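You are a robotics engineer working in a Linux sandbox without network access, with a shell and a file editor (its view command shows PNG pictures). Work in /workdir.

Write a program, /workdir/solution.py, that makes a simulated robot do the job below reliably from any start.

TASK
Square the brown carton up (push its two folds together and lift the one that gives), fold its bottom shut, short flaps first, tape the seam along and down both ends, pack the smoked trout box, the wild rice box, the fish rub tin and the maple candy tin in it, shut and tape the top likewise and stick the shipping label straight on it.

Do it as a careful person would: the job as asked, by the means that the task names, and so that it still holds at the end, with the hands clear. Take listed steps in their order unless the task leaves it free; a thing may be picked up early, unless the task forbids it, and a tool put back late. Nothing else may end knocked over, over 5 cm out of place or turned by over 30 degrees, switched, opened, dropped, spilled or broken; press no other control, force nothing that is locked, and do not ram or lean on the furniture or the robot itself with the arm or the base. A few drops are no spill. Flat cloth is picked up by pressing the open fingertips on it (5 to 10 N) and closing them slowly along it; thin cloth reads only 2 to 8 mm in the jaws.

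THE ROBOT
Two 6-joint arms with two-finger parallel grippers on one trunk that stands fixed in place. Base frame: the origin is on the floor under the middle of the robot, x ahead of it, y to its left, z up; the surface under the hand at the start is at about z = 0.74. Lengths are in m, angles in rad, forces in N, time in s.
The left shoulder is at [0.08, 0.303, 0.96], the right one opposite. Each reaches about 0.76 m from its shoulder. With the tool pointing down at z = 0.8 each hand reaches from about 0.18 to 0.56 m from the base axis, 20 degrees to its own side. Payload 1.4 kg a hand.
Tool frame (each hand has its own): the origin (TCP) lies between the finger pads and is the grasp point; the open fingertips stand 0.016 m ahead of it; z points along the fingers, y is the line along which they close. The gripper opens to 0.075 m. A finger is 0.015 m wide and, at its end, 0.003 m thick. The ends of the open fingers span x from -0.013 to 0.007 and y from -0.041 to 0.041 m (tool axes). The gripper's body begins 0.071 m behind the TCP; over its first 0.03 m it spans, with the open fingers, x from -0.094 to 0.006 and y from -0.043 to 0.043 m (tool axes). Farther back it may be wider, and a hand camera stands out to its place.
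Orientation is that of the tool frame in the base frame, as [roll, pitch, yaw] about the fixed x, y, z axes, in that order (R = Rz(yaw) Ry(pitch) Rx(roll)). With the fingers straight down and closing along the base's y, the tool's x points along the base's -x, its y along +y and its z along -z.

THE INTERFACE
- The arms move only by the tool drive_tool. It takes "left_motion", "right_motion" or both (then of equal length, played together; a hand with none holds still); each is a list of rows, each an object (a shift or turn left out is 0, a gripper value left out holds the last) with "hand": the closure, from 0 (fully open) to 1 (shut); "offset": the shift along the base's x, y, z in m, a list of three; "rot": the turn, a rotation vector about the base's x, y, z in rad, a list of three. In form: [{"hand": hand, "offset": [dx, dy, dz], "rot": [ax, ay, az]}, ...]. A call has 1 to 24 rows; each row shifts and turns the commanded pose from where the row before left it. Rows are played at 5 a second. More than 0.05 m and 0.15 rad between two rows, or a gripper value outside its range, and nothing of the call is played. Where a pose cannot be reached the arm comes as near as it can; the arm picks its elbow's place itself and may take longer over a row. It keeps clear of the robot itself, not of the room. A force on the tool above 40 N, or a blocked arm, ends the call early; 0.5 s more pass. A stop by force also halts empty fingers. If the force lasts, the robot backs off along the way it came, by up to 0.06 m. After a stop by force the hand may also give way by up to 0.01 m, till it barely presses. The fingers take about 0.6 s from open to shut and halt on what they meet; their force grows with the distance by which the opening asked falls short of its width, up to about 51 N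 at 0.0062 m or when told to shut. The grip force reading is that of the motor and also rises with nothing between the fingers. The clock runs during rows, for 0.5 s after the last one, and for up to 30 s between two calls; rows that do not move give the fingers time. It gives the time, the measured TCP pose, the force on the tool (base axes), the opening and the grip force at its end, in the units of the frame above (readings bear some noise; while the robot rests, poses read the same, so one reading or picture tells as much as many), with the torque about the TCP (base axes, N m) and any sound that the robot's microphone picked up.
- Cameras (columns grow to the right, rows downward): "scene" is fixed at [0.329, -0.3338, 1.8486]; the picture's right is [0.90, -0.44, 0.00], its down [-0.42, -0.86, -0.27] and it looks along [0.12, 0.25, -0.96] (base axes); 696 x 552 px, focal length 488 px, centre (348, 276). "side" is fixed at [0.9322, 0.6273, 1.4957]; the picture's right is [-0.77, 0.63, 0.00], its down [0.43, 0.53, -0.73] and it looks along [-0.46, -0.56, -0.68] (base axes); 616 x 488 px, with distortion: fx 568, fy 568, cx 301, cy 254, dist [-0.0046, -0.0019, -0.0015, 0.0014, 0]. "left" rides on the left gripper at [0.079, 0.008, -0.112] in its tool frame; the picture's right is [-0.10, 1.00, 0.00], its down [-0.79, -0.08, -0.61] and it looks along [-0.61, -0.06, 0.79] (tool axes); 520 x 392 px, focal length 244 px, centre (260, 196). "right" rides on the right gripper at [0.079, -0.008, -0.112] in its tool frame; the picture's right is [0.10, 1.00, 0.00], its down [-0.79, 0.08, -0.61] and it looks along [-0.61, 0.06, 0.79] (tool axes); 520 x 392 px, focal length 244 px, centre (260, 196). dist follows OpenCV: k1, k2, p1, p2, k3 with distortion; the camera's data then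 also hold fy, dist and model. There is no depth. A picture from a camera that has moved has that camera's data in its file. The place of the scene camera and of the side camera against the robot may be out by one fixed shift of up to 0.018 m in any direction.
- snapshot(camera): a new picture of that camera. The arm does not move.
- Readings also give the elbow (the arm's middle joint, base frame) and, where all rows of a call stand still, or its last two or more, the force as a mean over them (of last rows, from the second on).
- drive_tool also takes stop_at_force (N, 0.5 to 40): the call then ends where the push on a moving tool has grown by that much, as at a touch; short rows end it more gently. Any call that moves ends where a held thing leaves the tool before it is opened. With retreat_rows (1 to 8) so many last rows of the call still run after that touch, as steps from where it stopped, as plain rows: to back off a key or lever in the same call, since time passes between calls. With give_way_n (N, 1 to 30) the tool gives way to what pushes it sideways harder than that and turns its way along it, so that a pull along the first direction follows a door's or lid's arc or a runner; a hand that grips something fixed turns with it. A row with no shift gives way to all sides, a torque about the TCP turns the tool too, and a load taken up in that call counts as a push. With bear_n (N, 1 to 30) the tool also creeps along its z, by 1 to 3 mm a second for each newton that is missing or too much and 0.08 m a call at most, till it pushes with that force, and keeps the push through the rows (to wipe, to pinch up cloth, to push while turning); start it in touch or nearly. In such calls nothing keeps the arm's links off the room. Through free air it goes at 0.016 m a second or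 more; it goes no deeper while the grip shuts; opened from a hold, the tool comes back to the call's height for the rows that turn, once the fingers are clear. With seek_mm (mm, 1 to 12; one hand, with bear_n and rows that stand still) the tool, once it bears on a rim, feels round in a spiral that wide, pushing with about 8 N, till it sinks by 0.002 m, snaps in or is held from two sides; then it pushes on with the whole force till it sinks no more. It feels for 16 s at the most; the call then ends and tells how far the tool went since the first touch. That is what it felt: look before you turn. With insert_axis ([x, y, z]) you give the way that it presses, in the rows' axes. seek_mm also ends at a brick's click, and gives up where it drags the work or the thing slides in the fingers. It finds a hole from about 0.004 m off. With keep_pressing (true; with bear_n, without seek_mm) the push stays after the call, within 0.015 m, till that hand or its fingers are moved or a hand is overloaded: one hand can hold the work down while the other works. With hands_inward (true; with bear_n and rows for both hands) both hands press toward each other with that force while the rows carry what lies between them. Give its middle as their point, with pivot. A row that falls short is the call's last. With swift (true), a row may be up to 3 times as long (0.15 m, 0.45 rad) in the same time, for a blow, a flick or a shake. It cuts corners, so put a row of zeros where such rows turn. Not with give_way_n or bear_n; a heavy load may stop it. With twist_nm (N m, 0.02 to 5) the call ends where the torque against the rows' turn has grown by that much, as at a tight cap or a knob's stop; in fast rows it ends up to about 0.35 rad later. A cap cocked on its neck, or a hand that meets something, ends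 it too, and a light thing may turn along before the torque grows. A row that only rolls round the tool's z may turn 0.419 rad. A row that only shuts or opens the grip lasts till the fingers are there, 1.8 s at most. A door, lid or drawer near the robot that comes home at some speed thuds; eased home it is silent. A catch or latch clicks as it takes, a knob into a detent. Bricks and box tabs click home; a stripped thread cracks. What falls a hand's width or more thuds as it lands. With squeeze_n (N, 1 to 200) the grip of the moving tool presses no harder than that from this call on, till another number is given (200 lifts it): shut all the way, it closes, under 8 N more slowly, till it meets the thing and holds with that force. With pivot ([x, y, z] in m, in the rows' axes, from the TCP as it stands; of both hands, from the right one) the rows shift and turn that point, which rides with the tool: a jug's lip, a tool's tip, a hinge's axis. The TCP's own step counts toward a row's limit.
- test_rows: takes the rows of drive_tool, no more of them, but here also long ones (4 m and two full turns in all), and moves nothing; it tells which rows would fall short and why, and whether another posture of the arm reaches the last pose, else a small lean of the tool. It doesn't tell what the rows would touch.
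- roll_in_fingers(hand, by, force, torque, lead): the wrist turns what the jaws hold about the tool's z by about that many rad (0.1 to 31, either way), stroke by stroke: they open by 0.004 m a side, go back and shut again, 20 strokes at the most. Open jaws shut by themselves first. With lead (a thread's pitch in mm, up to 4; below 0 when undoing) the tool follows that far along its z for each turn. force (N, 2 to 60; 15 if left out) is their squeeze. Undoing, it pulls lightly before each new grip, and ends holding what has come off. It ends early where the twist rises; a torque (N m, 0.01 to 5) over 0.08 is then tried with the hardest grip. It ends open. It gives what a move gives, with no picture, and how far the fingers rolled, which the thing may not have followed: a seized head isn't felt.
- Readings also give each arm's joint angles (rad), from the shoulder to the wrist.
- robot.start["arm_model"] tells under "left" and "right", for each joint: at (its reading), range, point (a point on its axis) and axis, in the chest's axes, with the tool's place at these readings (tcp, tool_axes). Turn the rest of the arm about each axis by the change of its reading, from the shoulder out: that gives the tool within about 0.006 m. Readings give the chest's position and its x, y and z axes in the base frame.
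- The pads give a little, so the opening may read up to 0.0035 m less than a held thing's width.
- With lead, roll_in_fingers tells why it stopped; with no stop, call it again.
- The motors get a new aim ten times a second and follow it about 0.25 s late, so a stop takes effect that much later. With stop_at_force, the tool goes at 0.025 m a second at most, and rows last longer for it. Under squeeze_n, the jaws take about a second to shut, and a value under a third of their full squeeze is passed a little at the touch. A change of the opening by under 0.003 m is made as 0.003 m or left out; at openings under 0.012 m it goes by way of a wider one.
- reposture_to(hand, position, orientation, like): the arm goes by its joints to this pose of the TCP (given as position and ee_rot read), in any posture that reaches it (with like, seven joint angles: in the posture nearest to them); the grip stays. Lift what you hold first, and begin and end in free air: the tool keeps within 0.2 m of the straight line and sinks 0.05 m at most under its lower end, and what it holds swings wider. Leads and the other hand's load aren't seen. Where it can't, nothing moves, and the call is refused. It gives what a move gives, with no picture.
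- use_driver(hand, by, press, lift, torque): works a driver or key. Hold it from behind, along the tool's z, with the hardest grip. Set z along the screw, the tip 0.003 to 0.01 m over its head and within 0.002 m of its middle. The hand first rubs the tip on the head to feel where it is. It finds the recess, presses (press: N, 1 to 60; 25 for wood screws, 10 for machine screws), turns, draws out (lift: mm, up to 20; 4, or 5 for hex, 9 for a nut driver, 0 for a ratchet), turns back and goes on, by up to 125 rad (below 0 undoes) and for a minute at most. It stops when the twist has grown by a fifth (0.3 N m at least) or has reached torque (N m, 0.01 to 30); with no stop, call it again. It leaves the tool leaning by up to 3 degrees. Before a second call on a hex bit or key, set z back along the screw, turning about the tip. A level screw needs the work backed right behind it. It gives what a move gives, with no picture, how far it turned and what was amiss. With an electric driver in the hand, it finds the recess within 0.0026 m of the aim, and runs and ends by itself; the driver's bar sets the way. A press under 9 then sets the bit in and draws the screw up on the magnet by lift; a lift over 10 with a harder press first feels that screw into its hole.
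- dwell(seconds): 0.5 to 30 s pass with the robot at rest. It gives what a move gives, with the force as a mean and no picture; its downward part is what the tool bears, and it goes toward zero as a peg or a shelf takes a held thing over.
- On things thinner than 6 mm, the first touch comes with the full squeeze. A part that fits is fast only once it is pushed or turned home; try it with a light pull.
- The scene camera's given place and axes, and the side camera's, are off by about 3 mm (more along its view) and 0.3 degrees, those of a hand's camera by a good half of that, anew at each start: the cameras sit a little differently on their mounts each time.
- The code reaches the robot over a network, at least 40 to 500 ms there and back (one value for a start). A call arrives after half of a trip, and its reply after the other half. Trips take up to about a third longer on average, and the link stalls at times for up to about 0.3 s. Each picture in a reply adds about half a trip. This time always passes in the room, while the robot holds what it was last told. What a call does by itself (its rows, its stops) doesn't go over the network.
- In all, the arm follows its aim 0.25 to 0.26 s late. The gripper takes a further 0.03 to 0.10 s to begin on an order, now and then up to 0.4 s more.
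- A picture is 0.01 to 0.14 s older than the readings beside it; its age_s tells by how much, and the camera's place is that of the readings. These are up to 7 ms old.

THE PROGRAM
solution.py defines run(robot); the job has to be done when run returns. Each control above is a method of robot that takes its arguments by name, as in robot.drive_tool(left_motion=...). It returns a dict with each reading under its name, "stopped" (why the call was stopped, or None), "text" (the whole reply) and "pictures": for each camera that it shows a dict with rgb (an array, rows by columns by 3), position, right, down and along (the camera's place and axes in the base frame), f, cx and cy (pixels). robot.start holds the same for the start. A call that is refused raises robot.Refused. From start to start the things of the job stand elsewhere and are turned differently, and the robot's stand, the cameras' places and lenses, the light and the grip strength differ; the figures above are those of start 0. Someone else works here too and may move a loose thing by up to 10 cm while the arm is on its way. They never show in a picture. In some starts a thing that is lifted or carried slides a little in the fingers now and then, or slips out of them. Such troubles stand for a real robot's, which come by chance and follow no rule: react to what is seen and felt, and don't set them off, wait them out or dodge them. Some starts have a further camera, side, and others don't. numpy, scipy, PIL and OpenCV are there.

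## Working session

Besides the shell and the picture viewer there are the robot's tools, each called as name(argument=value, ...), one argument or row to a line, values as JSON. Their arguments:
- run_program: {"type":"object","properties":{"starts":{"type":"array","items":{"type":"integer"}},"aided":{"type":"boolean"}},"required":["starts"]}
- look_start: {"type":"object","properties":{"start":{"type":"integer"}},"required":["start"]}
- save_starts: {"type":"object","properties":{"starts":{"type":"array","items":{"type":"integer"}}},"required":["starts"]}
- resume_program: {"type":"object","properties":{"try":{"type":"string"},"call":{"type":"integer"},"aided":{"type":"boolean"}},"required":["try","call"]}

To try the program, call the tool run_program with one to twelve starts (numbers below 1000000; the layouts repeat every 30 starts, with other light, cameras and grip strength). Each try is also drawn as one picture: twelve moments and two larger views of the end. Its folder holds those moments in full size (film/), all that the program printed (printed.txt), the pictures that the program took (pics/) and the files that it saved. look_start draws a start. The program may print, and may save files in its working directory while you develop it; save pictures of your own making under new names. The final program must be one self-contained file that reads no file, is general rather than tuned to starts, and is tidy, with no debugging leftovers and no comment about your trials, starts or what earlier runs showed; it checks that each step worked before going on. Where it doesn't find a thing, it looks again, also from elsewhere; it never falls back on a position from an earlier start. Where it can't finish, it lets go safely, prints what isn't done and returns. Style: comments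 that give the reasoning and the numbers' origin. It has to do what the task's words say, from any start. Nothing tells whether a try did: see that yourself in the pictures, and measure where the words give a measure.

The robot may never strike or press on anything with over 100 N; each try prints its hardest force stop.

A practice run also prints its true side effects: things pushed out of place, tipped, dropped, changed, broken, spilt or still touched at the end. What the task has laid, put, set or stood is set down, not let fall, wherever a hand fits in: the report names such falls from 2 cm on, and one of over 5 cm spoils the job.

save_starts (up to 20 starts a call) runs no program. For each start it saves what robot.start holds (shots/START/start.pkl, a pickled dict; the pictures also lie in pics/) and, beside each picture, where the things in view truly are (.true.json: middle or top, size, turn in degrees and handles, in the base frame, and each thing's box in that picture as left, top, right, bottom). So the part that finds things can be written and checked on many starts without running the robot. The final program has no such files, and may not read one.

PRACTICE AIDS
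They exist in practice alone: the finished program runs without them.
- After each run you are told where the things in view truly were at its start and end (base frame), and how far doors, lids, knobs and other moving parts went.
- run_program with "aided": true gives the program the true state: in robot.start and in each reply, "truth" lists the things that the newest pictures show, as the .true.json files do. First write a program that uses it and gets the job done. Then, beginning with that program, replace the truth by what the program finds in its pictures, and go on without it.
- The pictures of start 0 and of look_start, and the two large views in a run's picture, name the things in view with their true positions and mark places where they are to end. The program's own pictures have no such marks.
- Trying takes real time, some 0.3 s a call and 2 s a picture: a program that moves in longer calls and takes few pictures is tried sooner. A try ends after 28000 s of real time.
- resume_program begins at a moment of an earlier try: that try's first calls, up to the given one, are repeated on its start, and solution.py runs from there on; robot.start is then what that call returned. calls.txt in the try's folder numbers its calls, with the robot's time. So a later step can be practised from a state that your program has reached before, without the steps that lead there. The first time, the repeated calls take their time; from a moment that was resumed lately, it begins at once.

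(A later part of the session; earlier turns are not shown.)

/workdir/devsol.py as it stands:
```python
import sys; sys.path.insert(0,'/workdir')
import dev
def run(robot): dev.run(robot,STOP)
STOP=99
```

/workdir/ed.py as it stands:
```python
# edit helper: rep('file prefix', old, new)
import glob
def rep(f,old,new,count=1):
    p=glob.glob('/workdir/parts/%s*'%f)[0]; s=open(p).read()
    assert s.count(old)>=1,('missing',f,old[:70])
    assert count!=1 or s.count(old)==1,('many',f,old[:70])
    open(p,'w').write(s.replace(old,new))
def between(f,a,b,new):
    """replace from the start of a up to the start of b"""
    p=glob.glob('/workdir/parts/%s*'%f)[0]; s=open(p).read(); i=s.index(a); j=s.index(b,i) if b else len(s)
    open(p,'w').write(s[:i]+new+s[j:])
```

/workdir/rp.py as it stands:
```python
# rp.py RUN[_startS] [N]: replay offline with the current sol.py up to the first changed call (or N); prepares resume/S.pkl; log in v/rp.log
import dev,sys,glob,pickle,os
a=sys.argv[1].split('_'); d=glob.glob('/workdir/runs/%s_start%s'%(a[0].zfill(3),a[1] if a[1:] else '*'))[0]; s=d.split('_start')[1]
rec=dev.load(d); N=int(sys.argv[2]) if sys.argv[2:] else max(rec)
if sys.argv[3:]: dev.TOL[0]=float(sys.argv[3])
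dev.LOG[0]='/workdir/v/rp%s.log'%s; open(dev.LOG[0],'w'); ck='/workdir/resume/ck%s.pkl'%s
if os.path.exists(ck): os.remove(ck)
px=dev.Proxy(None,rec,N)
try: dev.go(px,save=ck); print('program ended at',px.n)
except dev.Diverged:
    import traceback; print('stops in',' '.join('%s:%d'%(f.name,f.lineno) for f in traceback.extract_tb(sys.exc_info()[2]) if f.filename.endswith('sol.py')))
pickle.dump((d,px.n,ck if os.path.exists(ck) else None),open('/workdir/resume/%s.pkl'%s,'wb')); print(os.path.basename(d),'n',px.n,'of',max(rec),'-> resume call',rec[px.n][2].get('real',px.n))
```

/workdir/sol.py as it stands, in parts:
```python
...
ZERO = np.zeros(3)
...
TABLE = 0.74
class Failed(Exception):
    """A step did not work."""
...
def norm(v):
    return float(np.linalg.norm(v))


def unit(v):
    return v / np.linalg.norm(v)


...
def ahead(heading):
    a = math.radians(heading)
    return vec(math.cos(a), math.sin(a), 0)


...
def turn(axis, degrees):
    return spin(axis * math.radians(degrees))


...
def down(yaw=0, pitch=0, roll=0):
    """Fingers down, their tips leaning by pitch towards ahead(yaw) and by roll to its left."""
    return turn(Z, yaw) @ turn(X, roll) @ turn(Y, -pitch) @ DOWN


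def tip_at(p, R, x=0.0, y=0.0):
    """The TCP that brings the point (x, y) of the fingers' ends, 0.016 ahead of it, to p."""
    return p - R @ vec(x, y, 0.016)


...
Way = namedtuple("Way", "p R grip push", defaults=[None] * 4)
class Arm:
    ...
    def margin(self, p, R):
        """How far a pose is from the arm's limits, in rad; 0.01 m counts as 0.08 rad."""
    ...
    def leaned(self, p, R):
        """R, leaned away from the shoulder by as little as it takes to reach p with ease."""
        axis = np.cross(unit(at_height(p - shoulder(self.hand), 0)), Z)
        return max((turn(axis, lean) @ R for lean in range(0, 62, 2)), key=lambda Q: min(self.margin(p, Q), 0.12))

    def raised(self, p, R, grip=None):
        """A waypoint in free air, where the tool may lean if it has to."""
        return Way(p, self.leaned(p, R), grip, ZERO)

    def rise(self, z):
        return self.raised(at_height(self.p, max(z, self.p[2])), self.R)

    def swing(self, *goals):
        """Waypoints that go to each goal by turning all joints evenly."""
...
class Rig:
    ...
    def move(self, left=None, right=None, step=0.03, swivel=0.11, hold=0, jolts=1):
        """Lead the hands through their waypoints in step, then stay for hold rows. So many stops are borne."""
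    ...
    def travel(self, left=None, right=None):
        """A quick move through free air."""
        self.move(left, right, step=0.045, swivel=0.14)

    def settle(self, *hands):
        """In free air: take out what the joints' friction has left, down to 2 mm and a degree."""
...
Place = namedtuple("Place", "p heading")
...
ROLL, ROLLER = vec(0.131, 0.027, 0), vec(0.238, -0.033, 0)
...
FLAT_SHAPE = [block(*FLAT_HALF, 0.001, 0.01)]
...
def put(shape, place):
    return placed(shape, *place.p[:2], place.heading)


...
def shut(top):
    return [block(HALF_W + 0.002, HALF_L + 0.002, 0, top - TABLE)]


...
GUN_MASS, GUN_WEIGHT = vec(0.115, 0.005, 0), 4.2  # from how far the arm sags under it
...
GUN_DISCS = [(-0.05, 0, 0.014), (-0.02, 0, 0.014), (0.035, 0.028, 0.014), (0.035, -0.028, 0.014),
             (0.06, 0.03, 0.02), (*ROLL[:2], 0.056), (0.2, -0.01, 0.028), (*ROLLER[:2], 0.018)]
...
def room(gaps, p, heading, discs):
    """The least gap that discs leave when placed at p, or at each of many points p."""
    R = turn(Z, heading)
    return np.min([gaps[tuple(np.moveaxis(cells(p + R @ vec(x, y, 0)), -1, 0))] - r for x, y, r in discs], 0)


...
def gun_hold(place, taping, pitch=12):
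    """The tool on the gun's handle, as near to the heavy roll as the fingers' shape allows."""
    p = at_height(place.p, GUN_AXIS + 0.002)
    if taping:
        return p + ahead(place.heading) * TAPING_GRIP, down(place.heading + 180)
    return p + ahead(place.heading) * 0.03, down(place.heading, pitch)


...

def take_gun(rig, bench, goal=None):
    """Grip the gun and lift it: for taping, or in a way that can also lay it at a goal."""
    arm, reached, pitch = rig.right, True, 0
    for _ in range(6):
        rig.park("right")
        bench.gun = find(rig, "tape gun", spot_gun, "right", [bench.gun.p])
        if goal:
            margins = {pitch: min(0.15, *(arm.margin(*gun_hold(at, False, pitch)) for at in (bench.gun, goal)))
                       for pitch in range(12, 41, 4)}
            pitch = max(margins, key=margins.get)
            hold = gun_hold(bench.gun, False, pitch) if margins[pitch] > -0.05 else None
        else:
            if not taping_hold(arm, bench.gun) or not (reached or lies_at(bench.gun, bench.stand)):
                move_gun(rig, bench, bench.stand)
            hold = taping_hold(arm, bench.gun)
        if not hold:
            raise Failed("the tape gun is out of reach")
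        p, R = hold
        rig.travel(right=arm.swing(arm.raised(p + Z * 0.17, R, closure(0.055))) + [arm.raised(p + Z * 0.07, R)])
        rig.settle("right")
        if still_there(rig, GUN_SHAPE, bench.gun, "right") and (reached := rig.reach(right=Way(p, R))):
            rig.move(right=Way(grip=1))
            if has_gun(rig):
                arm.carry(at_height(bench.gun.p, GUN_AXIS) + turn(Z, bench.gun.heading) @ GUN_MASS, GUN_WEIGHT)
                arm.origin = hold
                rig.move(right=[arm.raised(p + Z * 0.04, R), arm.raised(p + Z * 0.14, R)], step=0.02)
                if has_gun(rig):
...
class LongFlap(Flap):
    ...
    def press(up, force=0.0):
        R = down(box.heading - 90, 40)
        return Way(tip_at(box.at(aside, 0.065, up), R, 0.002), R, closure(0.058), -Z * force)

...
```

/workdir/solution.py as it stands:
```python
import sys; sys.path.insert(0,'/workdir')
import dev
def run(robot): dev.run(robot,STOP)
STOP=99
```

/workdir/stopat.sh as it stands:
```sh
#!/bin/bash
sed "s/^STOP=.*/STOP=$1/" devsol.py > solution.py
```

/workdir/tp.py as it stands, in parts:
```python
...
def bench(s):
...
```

```bash
cd /workdir && ./py - <<'E'
from ed import *
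rep('60','''def take_gun(rig, bench, goal=None):''','''def carrying_pitch(arm, *places):
    """The hand's pitch that best reaches the gun at all these places, and the margin that it leaves."""
    margins = {pitch: min(0.15, *(arm.margin(*gun_hold(at, False, pitch)) for at in places))
               for pitch in range(12, 41, 4)}
    return max(margins.items(), key=lambda pair: pair[1])


def drag_gun(rig, bench):
    """Where its handle is out of reach, draw the gun to a better place with the fingertips on its hub."""
    arm, gun = rig.right, bench.gun
    gaps = bench.gaps(put(shut(TABLE), bench.carton) if bench.carton else put(FLAT_SHAPE, bench.flat))

    def merit(shift):
        place = Place(gun.p + shift, gun.heading)
        spare = min(room(gaps, *place, GUN_DISCS), room(bench.inside, *place, [(*GUN_MASS[:2], 0.02)]))
        return carrying_pitch(arm, place)[1] + 20 * min(spare, 0) - 0.3 * norm(shift)

    shift = max((ahead(angle) * far for angle in range(0, 360, 20) for far in (0.03, 0.05, 0.07, 0.09)), key=merit)
    hub = gun.p + turn(Z, gun.heading) @ ROLL + Z * 0.057
    R = max((arm.leaned(hub, down(yaw)) for yaw in (0, -30, -60, -90)),
            key=lambda R: min(0.12, *(arm.margin(tip_at(p, R), R) for p in (hub, hub + shift))))

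    def fingertips(p, push=ZERO):
        return Way(tip_at(p, R), R, 1, push)

    rig.travel(right=arm.swing(arm.raised(hub + Z * 0.16, R, 1)) + [fingertips(hub + Z * 0.03)])
    rig.settle("right")
    # The soft arm has to bring up the gun's friction on the table, which is about half the press.
    rig.move(right=[fingertips(hub), fingertips(hub, -10 * Z), fingertips(hub, 5 * unit(shift) - 10 * Z),
                    fingertips(hub + shift), fingertips(hub + shift, -10 * Z)][:3]
             + [fingertips(hub + shift, 5 * unit(shift) - 10 * Z), fingertips(hub + shift)], step=0.01)
    rig.move(right=arm.rise(0.95))


def take_gun(rig, bench, goal=None):''')
rep('60','''    rig.move(right=[fingertips(hub), fingertips(hub, -10 * Z), fingertips(hub, 5 * unit(shift) - 10 * Z),
                    fingertips(hub + shift), fingertips(hub + shift, -10 * Z)][:3]
             + [fingertips(hub + shift, 5 * unit(shift) - 10 * Z), fingertips(hub + shift)], step=0.01)
''','''    press, draw = -10 * Z, 5 * unit(shift)
    rig.move(right=[fingertips(hub), fingertips(hub, press), fingertips(hub, press + draw),
                    fingertips(hub + shift, press + draw), fingertips(hub + shift)], step=0.01)
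''')
rep('60','''            margins = {pitch: min(0.15, *(arm.margin(*gun_hold(at, False, pitch)) for at in (bench.gun, goal)))
                       for pitch in range(12, 41, 4)}
            pitch = max(margins, key=margins.get)
            hold = gun_hold(bench.gun, False, pitch) if margins[pitch] > -0.05 else None
''','''            pitch, margin = carrying_pitch(arm, bench.gun, goal)
            if margin < (-0.05 if reached else 0.04):
                drag_gun(rig, bench)
                continue
            hold = gun_hold(bench.gun, False, pitch)
''')
rep('60','''        if not hold:
            raise Failed("the tape gun is out of reach")
        p, R = hold
''','''            if not hold:  # it has been moved again
                continue
        p, R = hold
''')
E
./mk all; sed -n '/^def take_gun/,/^def has_gun/p' sol.py; ./py rp.py 115_101 585 9 | tail -2;  ./stopat.sh 10
```

```text
long lines 0 max 120
def take_gun(rig, bench, goal=None):
    """Grip the gun and lift it: for taping, or in a way that can also lay it at a goal."""
    arm, reached, pitch = rig.right, True, 0
    for _ in range(6):
        rig.park("right")
        bench.gun = find(rig, "tape gun", spot_gun, "right", [bench.gun.p])
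        if goal:
            pitch, margin = carrying_pitch(arm, bench.gun, goal)
            if margin < (-0.05 if reached else 0.04):
                drag_gun(rig, bench)
                continue
            hold = gun_hold(bench.gun, False, pitch)
        else:
            if not taping_hold(arm, bench.gun) or not (reached or lies_at(bench.gun, bench.stand)):
                move_gun(rig, bench, bench.stand)
            hold = taping_hold(arm, bench.gun)
            if not hold:  # it has been moved again
                continue
        p, R = hold
        rig.travel(right=arm.swing(arm.raised(p + Z * 0.17, R, closure(0.055))) + [arm.raised(p + Z * 0.07, R)])
        rig.settle("right")
        if still_there(rig, GUN_SHAPE, bench.gun, "right") and (reached := rig.reach(right=Way(p, R))):
            rig.move(right=Way(grip=1))
            if has_gun(rig):
                arm.carry(at_height(bench.gun.p, GUN_AXIS) + turn(Z, bench.gun.heading) @ GUN_MASS, GUN_WEIGHT)
                arm.origin = hold
                rig.move(right=[arm.raised(p + Z * 0.04, R), arm.raised(p + Z * 0.14, R)], step=0.02)
                if has_gun(rig):
                    return pitch
            let_go(rig, "right", 0.055)
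        rig.move(right=arm.rise(0.95))
    raise Failed("the tape gun could not be taken")


def has_gun(rig):
stops in perform:2413 tape_top:2158 tape_seam:2136 use_gun:2090 lay_tape:2060 move:348 play:396 call:320
115_start101 n 585 of 589 -> resume call 585
```

```bash
cd /workdir && ./py - <<'E'
from ed import *
rep('60','''            pitch, margin = carrying_pitch(arm, bench.gun, goal)
            if margin < (-0.05 if reached else 0.04):
                drag_gun(rig, bench)
                continue
            hold = gun_hold(bench.gun, False, pitch)
''','''            pitch, _ = carrying_pitch(arm, bench.gun, goal)
            hold = gun_hold(bench.gun, False, pitch)
            if arm.margin(*hold) < (-0.05 if reached else 0.04):  # the limits are not known better than that
                drag_gun(rig, bench)
                continue
''')
E
./mk all; ./py rp.py 115_101 585 9 | tail -1
```

```text
long lines 0 max 120
115_start101 n 585 of 589 -> resume call 585
```

resume_program(
  try="115_start101",
  call=585,
  aided=true,
)

```text
start 101: the program ran to its end; ended at 1361 s after 100 calls; force stops 0; side effects: none; picture: runs/116_start101/film.png
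truly, at the start (base frame, m): brown carton middle [0.405, -0.051, 0.742], turned -86.0 degrees; smoked trout box middle [0.433, 0.128, 0.754], turned -162.0 degrees; brown carton inside top [0.36, -0.054, 0.823], turned -86.0 degrees; wild rice box middle [0.492, 0.255, 0.758], turned 57.0 degrees; fish rub tin middle [0.663, 0.203, 0.759], turned -176.0 degrees; maple candy tin middle [0.591, 0.055, 0.759], turned -115.0 degrees; shipping label middle [0.423, -0.573, 0.815], turned -98.0 degrees; brown carton back bottom flap middle [0.324, -0.216, 0.751], turned to 0.0 degrees (shut 90.0, open 0.0); brown carton right bottom flap middle [0.33, -0.246, 0.745], turned to -0.0 degrees (shut 90.0, open 0.0); brown carton front bottom flap middle [0.314, -0.057, 0.742], turned to 0.0 degrees (shut 90.0, open 0.0); brown carton back wall middle [0.415, -0.21, 0.751], turned to 178.0 degrees (shut 90.0, open 0.0); brown carton left bottom flap middle [0.316, -0.026, 0.748], turned to 0.0 degrees (shut 90.0, open 0.0); brown carton left wall middle [0.403, -0.021, 0.748], turned to 2.0 degrees (shut 90.0, open 0.0); brown carton right wall middle [0.417, -0.241, 0.745], turned to 2.0 degrees (shut 90.0, open 0.0); brown carton left top flap middle [0.49, -0.015, 0.748], turned to 0.0 degrees (shut 90.0, open 0.0); brown carton back top flap middle [0.506, -0.205, 0.751], turned to 0.0 degrees (shut 90.0, open 0.0)
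truly, at the end (base frame, m): brown carton middle [0.529, -0.11, 0.792], turned -88.0 degrees; smoked trout box middle [0.438, -0.11, 0.757], turned -177.0 degrees; brown carton inside top [0.447, -0.112, 0.748], turned -88.0 degrees; fish rub tin middle [0.406, -0.046, 0.767], turned 99.0 degrees; maple candy tin middle [0.485, -0.035, 0.767], turned 150.0 degrees; shipping label middle [0.423, -0.573, 0.815], turned -98.0 degrees; brown carton left top flap middle [0.443, -0.039, 0.839], turned to 90.0 degrees (shut 90.0, open 0.0); brown carton right top flap middle [0.451, -0.181, 0.836], turned to 94.8 degrees (shut 90.0, open 0.0); brown carton right wall middle [0.451, -0.222, 0.792], turned to 91.7 degrees (shut 90.0, open 0.0); brown carton left wall middle [0.443, 0.002, 0.792], turned to 91.7 degrees (shut 90.0, open 0.0); brown carton back top flap middle [0.406, -0.109, 0.843], turned to 90.3 degrees (shut 90.0, open 0.0); brown carton front top flap middle [0.488, -0.111, 0.843], turned to 90.3 degrees (shut 90.0, open 0.0); brown carton right bottom flap middle [0.451, -0.181, 0.746], turned to 90.7 degrees (shut 90.0, open 0.0); brown carton left bottom flap middle [0.443, -0.039, 0.745], turned to 89.7 degrees (shut 90.0, open 0.0); brown carton back wall middle [0.365, -0.11, 0.792], turned to 88.3 degrees (shut 90.0, open 0.0); blue tape gun middle [0.315, -0.429, 0.769], turned -75.0 degrees
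truly, parts that move: brown carton back bottom flap turns from 90 (shut) to 0 (open) degrees: 0 at the start, -19.9 to 90.7 on the way, 90 at the end; brown carton right bottom flap turns from 90 (shut) to 0 (open) degrees: -0 at the start, -0.3 to 155.4 on the way, 90.7 at the end; brown carton front bottom flap turns from 90 (shut) to 0 (open) degrees: 0 at the start, -1.5 to 90.3 on the way, 90 at the end; brown carton back wall turns from 90 (shut) to 0 (open) degrees: 178 at the start, 45 to 178 on the way, 88.3 at the end; brown carton left bottom flap turns from 90 (shut) to 0 (open) degrees: 0 at the start, -5.9 to 127.1 on the way, 89.7 at the end; brown carton left wall turns from 90 (shut) to 0 (open) degrees: 2 at the start, 2 to 135 on the way, 91.7 at the end; brown carton right wall turns from 90 (shut) to 0 (open) degrees: 2 at the start, 2 to 135 on the way, 91.7 at the end; brown carton left top flap turns from 90 (shut) to 0 (open) degrees: 0 at the start, -5.2 to 126.2 on the way, 90 at the end
685 ok
```

```bash
cd /workdir; ./lg 116_101 585 625 | cut -c1-170
```

```text
585 = spot_gun 211,-363 h-44.6 T -
586 drag_gun:1277 R[0,0,2 r1] G 213,-364,769 y-44 t0 
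590 drag_gun:1281 R[3,0,3 r1] G 262,-283,769 y-45 t0 
591 drag_gun:1283 R[-1,0,0 r0] T[90 95 90 90] G - 
592 take_gun:1290 R[-1,-4,-1 r0] 
593 = spot_gun 262,-283 h-45.0 T -
594 take_gun:1305 R[-2,-3,0 r1 w54.7] G 262,-283,769 y-45 t0 
596 = share still_there 0.034
596 = still_there True 
597 reach:435 R[-2,1,2 r1 w54.7] 
600 take_gun:1308 R[3,0,0 r0 w21.8] G 265,-280,769 y-46 t0 
601 take_gun:1312 R[-4,0,0 r1 w21.8] G 257,-281,910 y-45 t1 
602 set_down:1337 R[-4,-2,2 r1 w21.8] G 268,-330,801 y-76 t1 
604 set_down:1340 R[1,-3,2 r1 w21.8] G 273,-330,769 y-75 t1 
605 set_down:1345 R[1,-3,2 r1 w21.8] G 273,-331,769 y-75 t0 
606 set_down:1345 R[-1,-2,0 r0 w54.7] 
607 set_down:1346 R[-3,-1,2 r1 w54.7] T[90 95 90 90] G - 
608 move_gun:1358 R[-2,-2,0 r1 w54.7] 
609 = spot_gun 272,-335 h-76.5 T -
611 take_gun:1305 R[-2,-2,3 r1 w54.7] G 273,-331,769 y-75 t0 
614 = share still_there 0.010
614 = still_there True 
615 reach:435 R[0,-2,0 r1 w54.7] 
616 take_gun:1308 R[0,-2,0 r1 w21.8] G 272,-332,769 y-75 t0 
617 take_gun:1312 R[-3,-2,0 r0 w21.8] G 270,-333,899 y-79 t23 
618 = gun_seat ((-0.00112 0 -0.00231) -0.341) T h -60,1,-1 tilt 0.6
619 fetch_gun:1985 R[-2,-4,0 r1 w21.8] G 442,-349,1129 y-86 t92 
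620 = gun_seat ((0.00056 0 -0.00427) -0.594) T h -61,-2,-6 tilt -1.4
621 lay_tape:2040 R[-2,-2,1 r1 w21.8] G 444,-310,1033 y70 t91 
622 lay_tape:2042 R[-3,-3,-1 r1 w21.8] G 455,-303,1025 y79 t91 
624 lay_tape:2044 R[0,-1,-2 r0 w21.8] G 458,-278,1024 y82 t90 
625 lay_tape:2048 R[0,-1,-2 r1 w21.8] G 458,-278,1024 y85 t90 
```

```bash
cd /workdir && cp sol.py old/sol117.py && rm -f resume/*.pkl && ./stopat.sh 99
```

```text
(no output)
```

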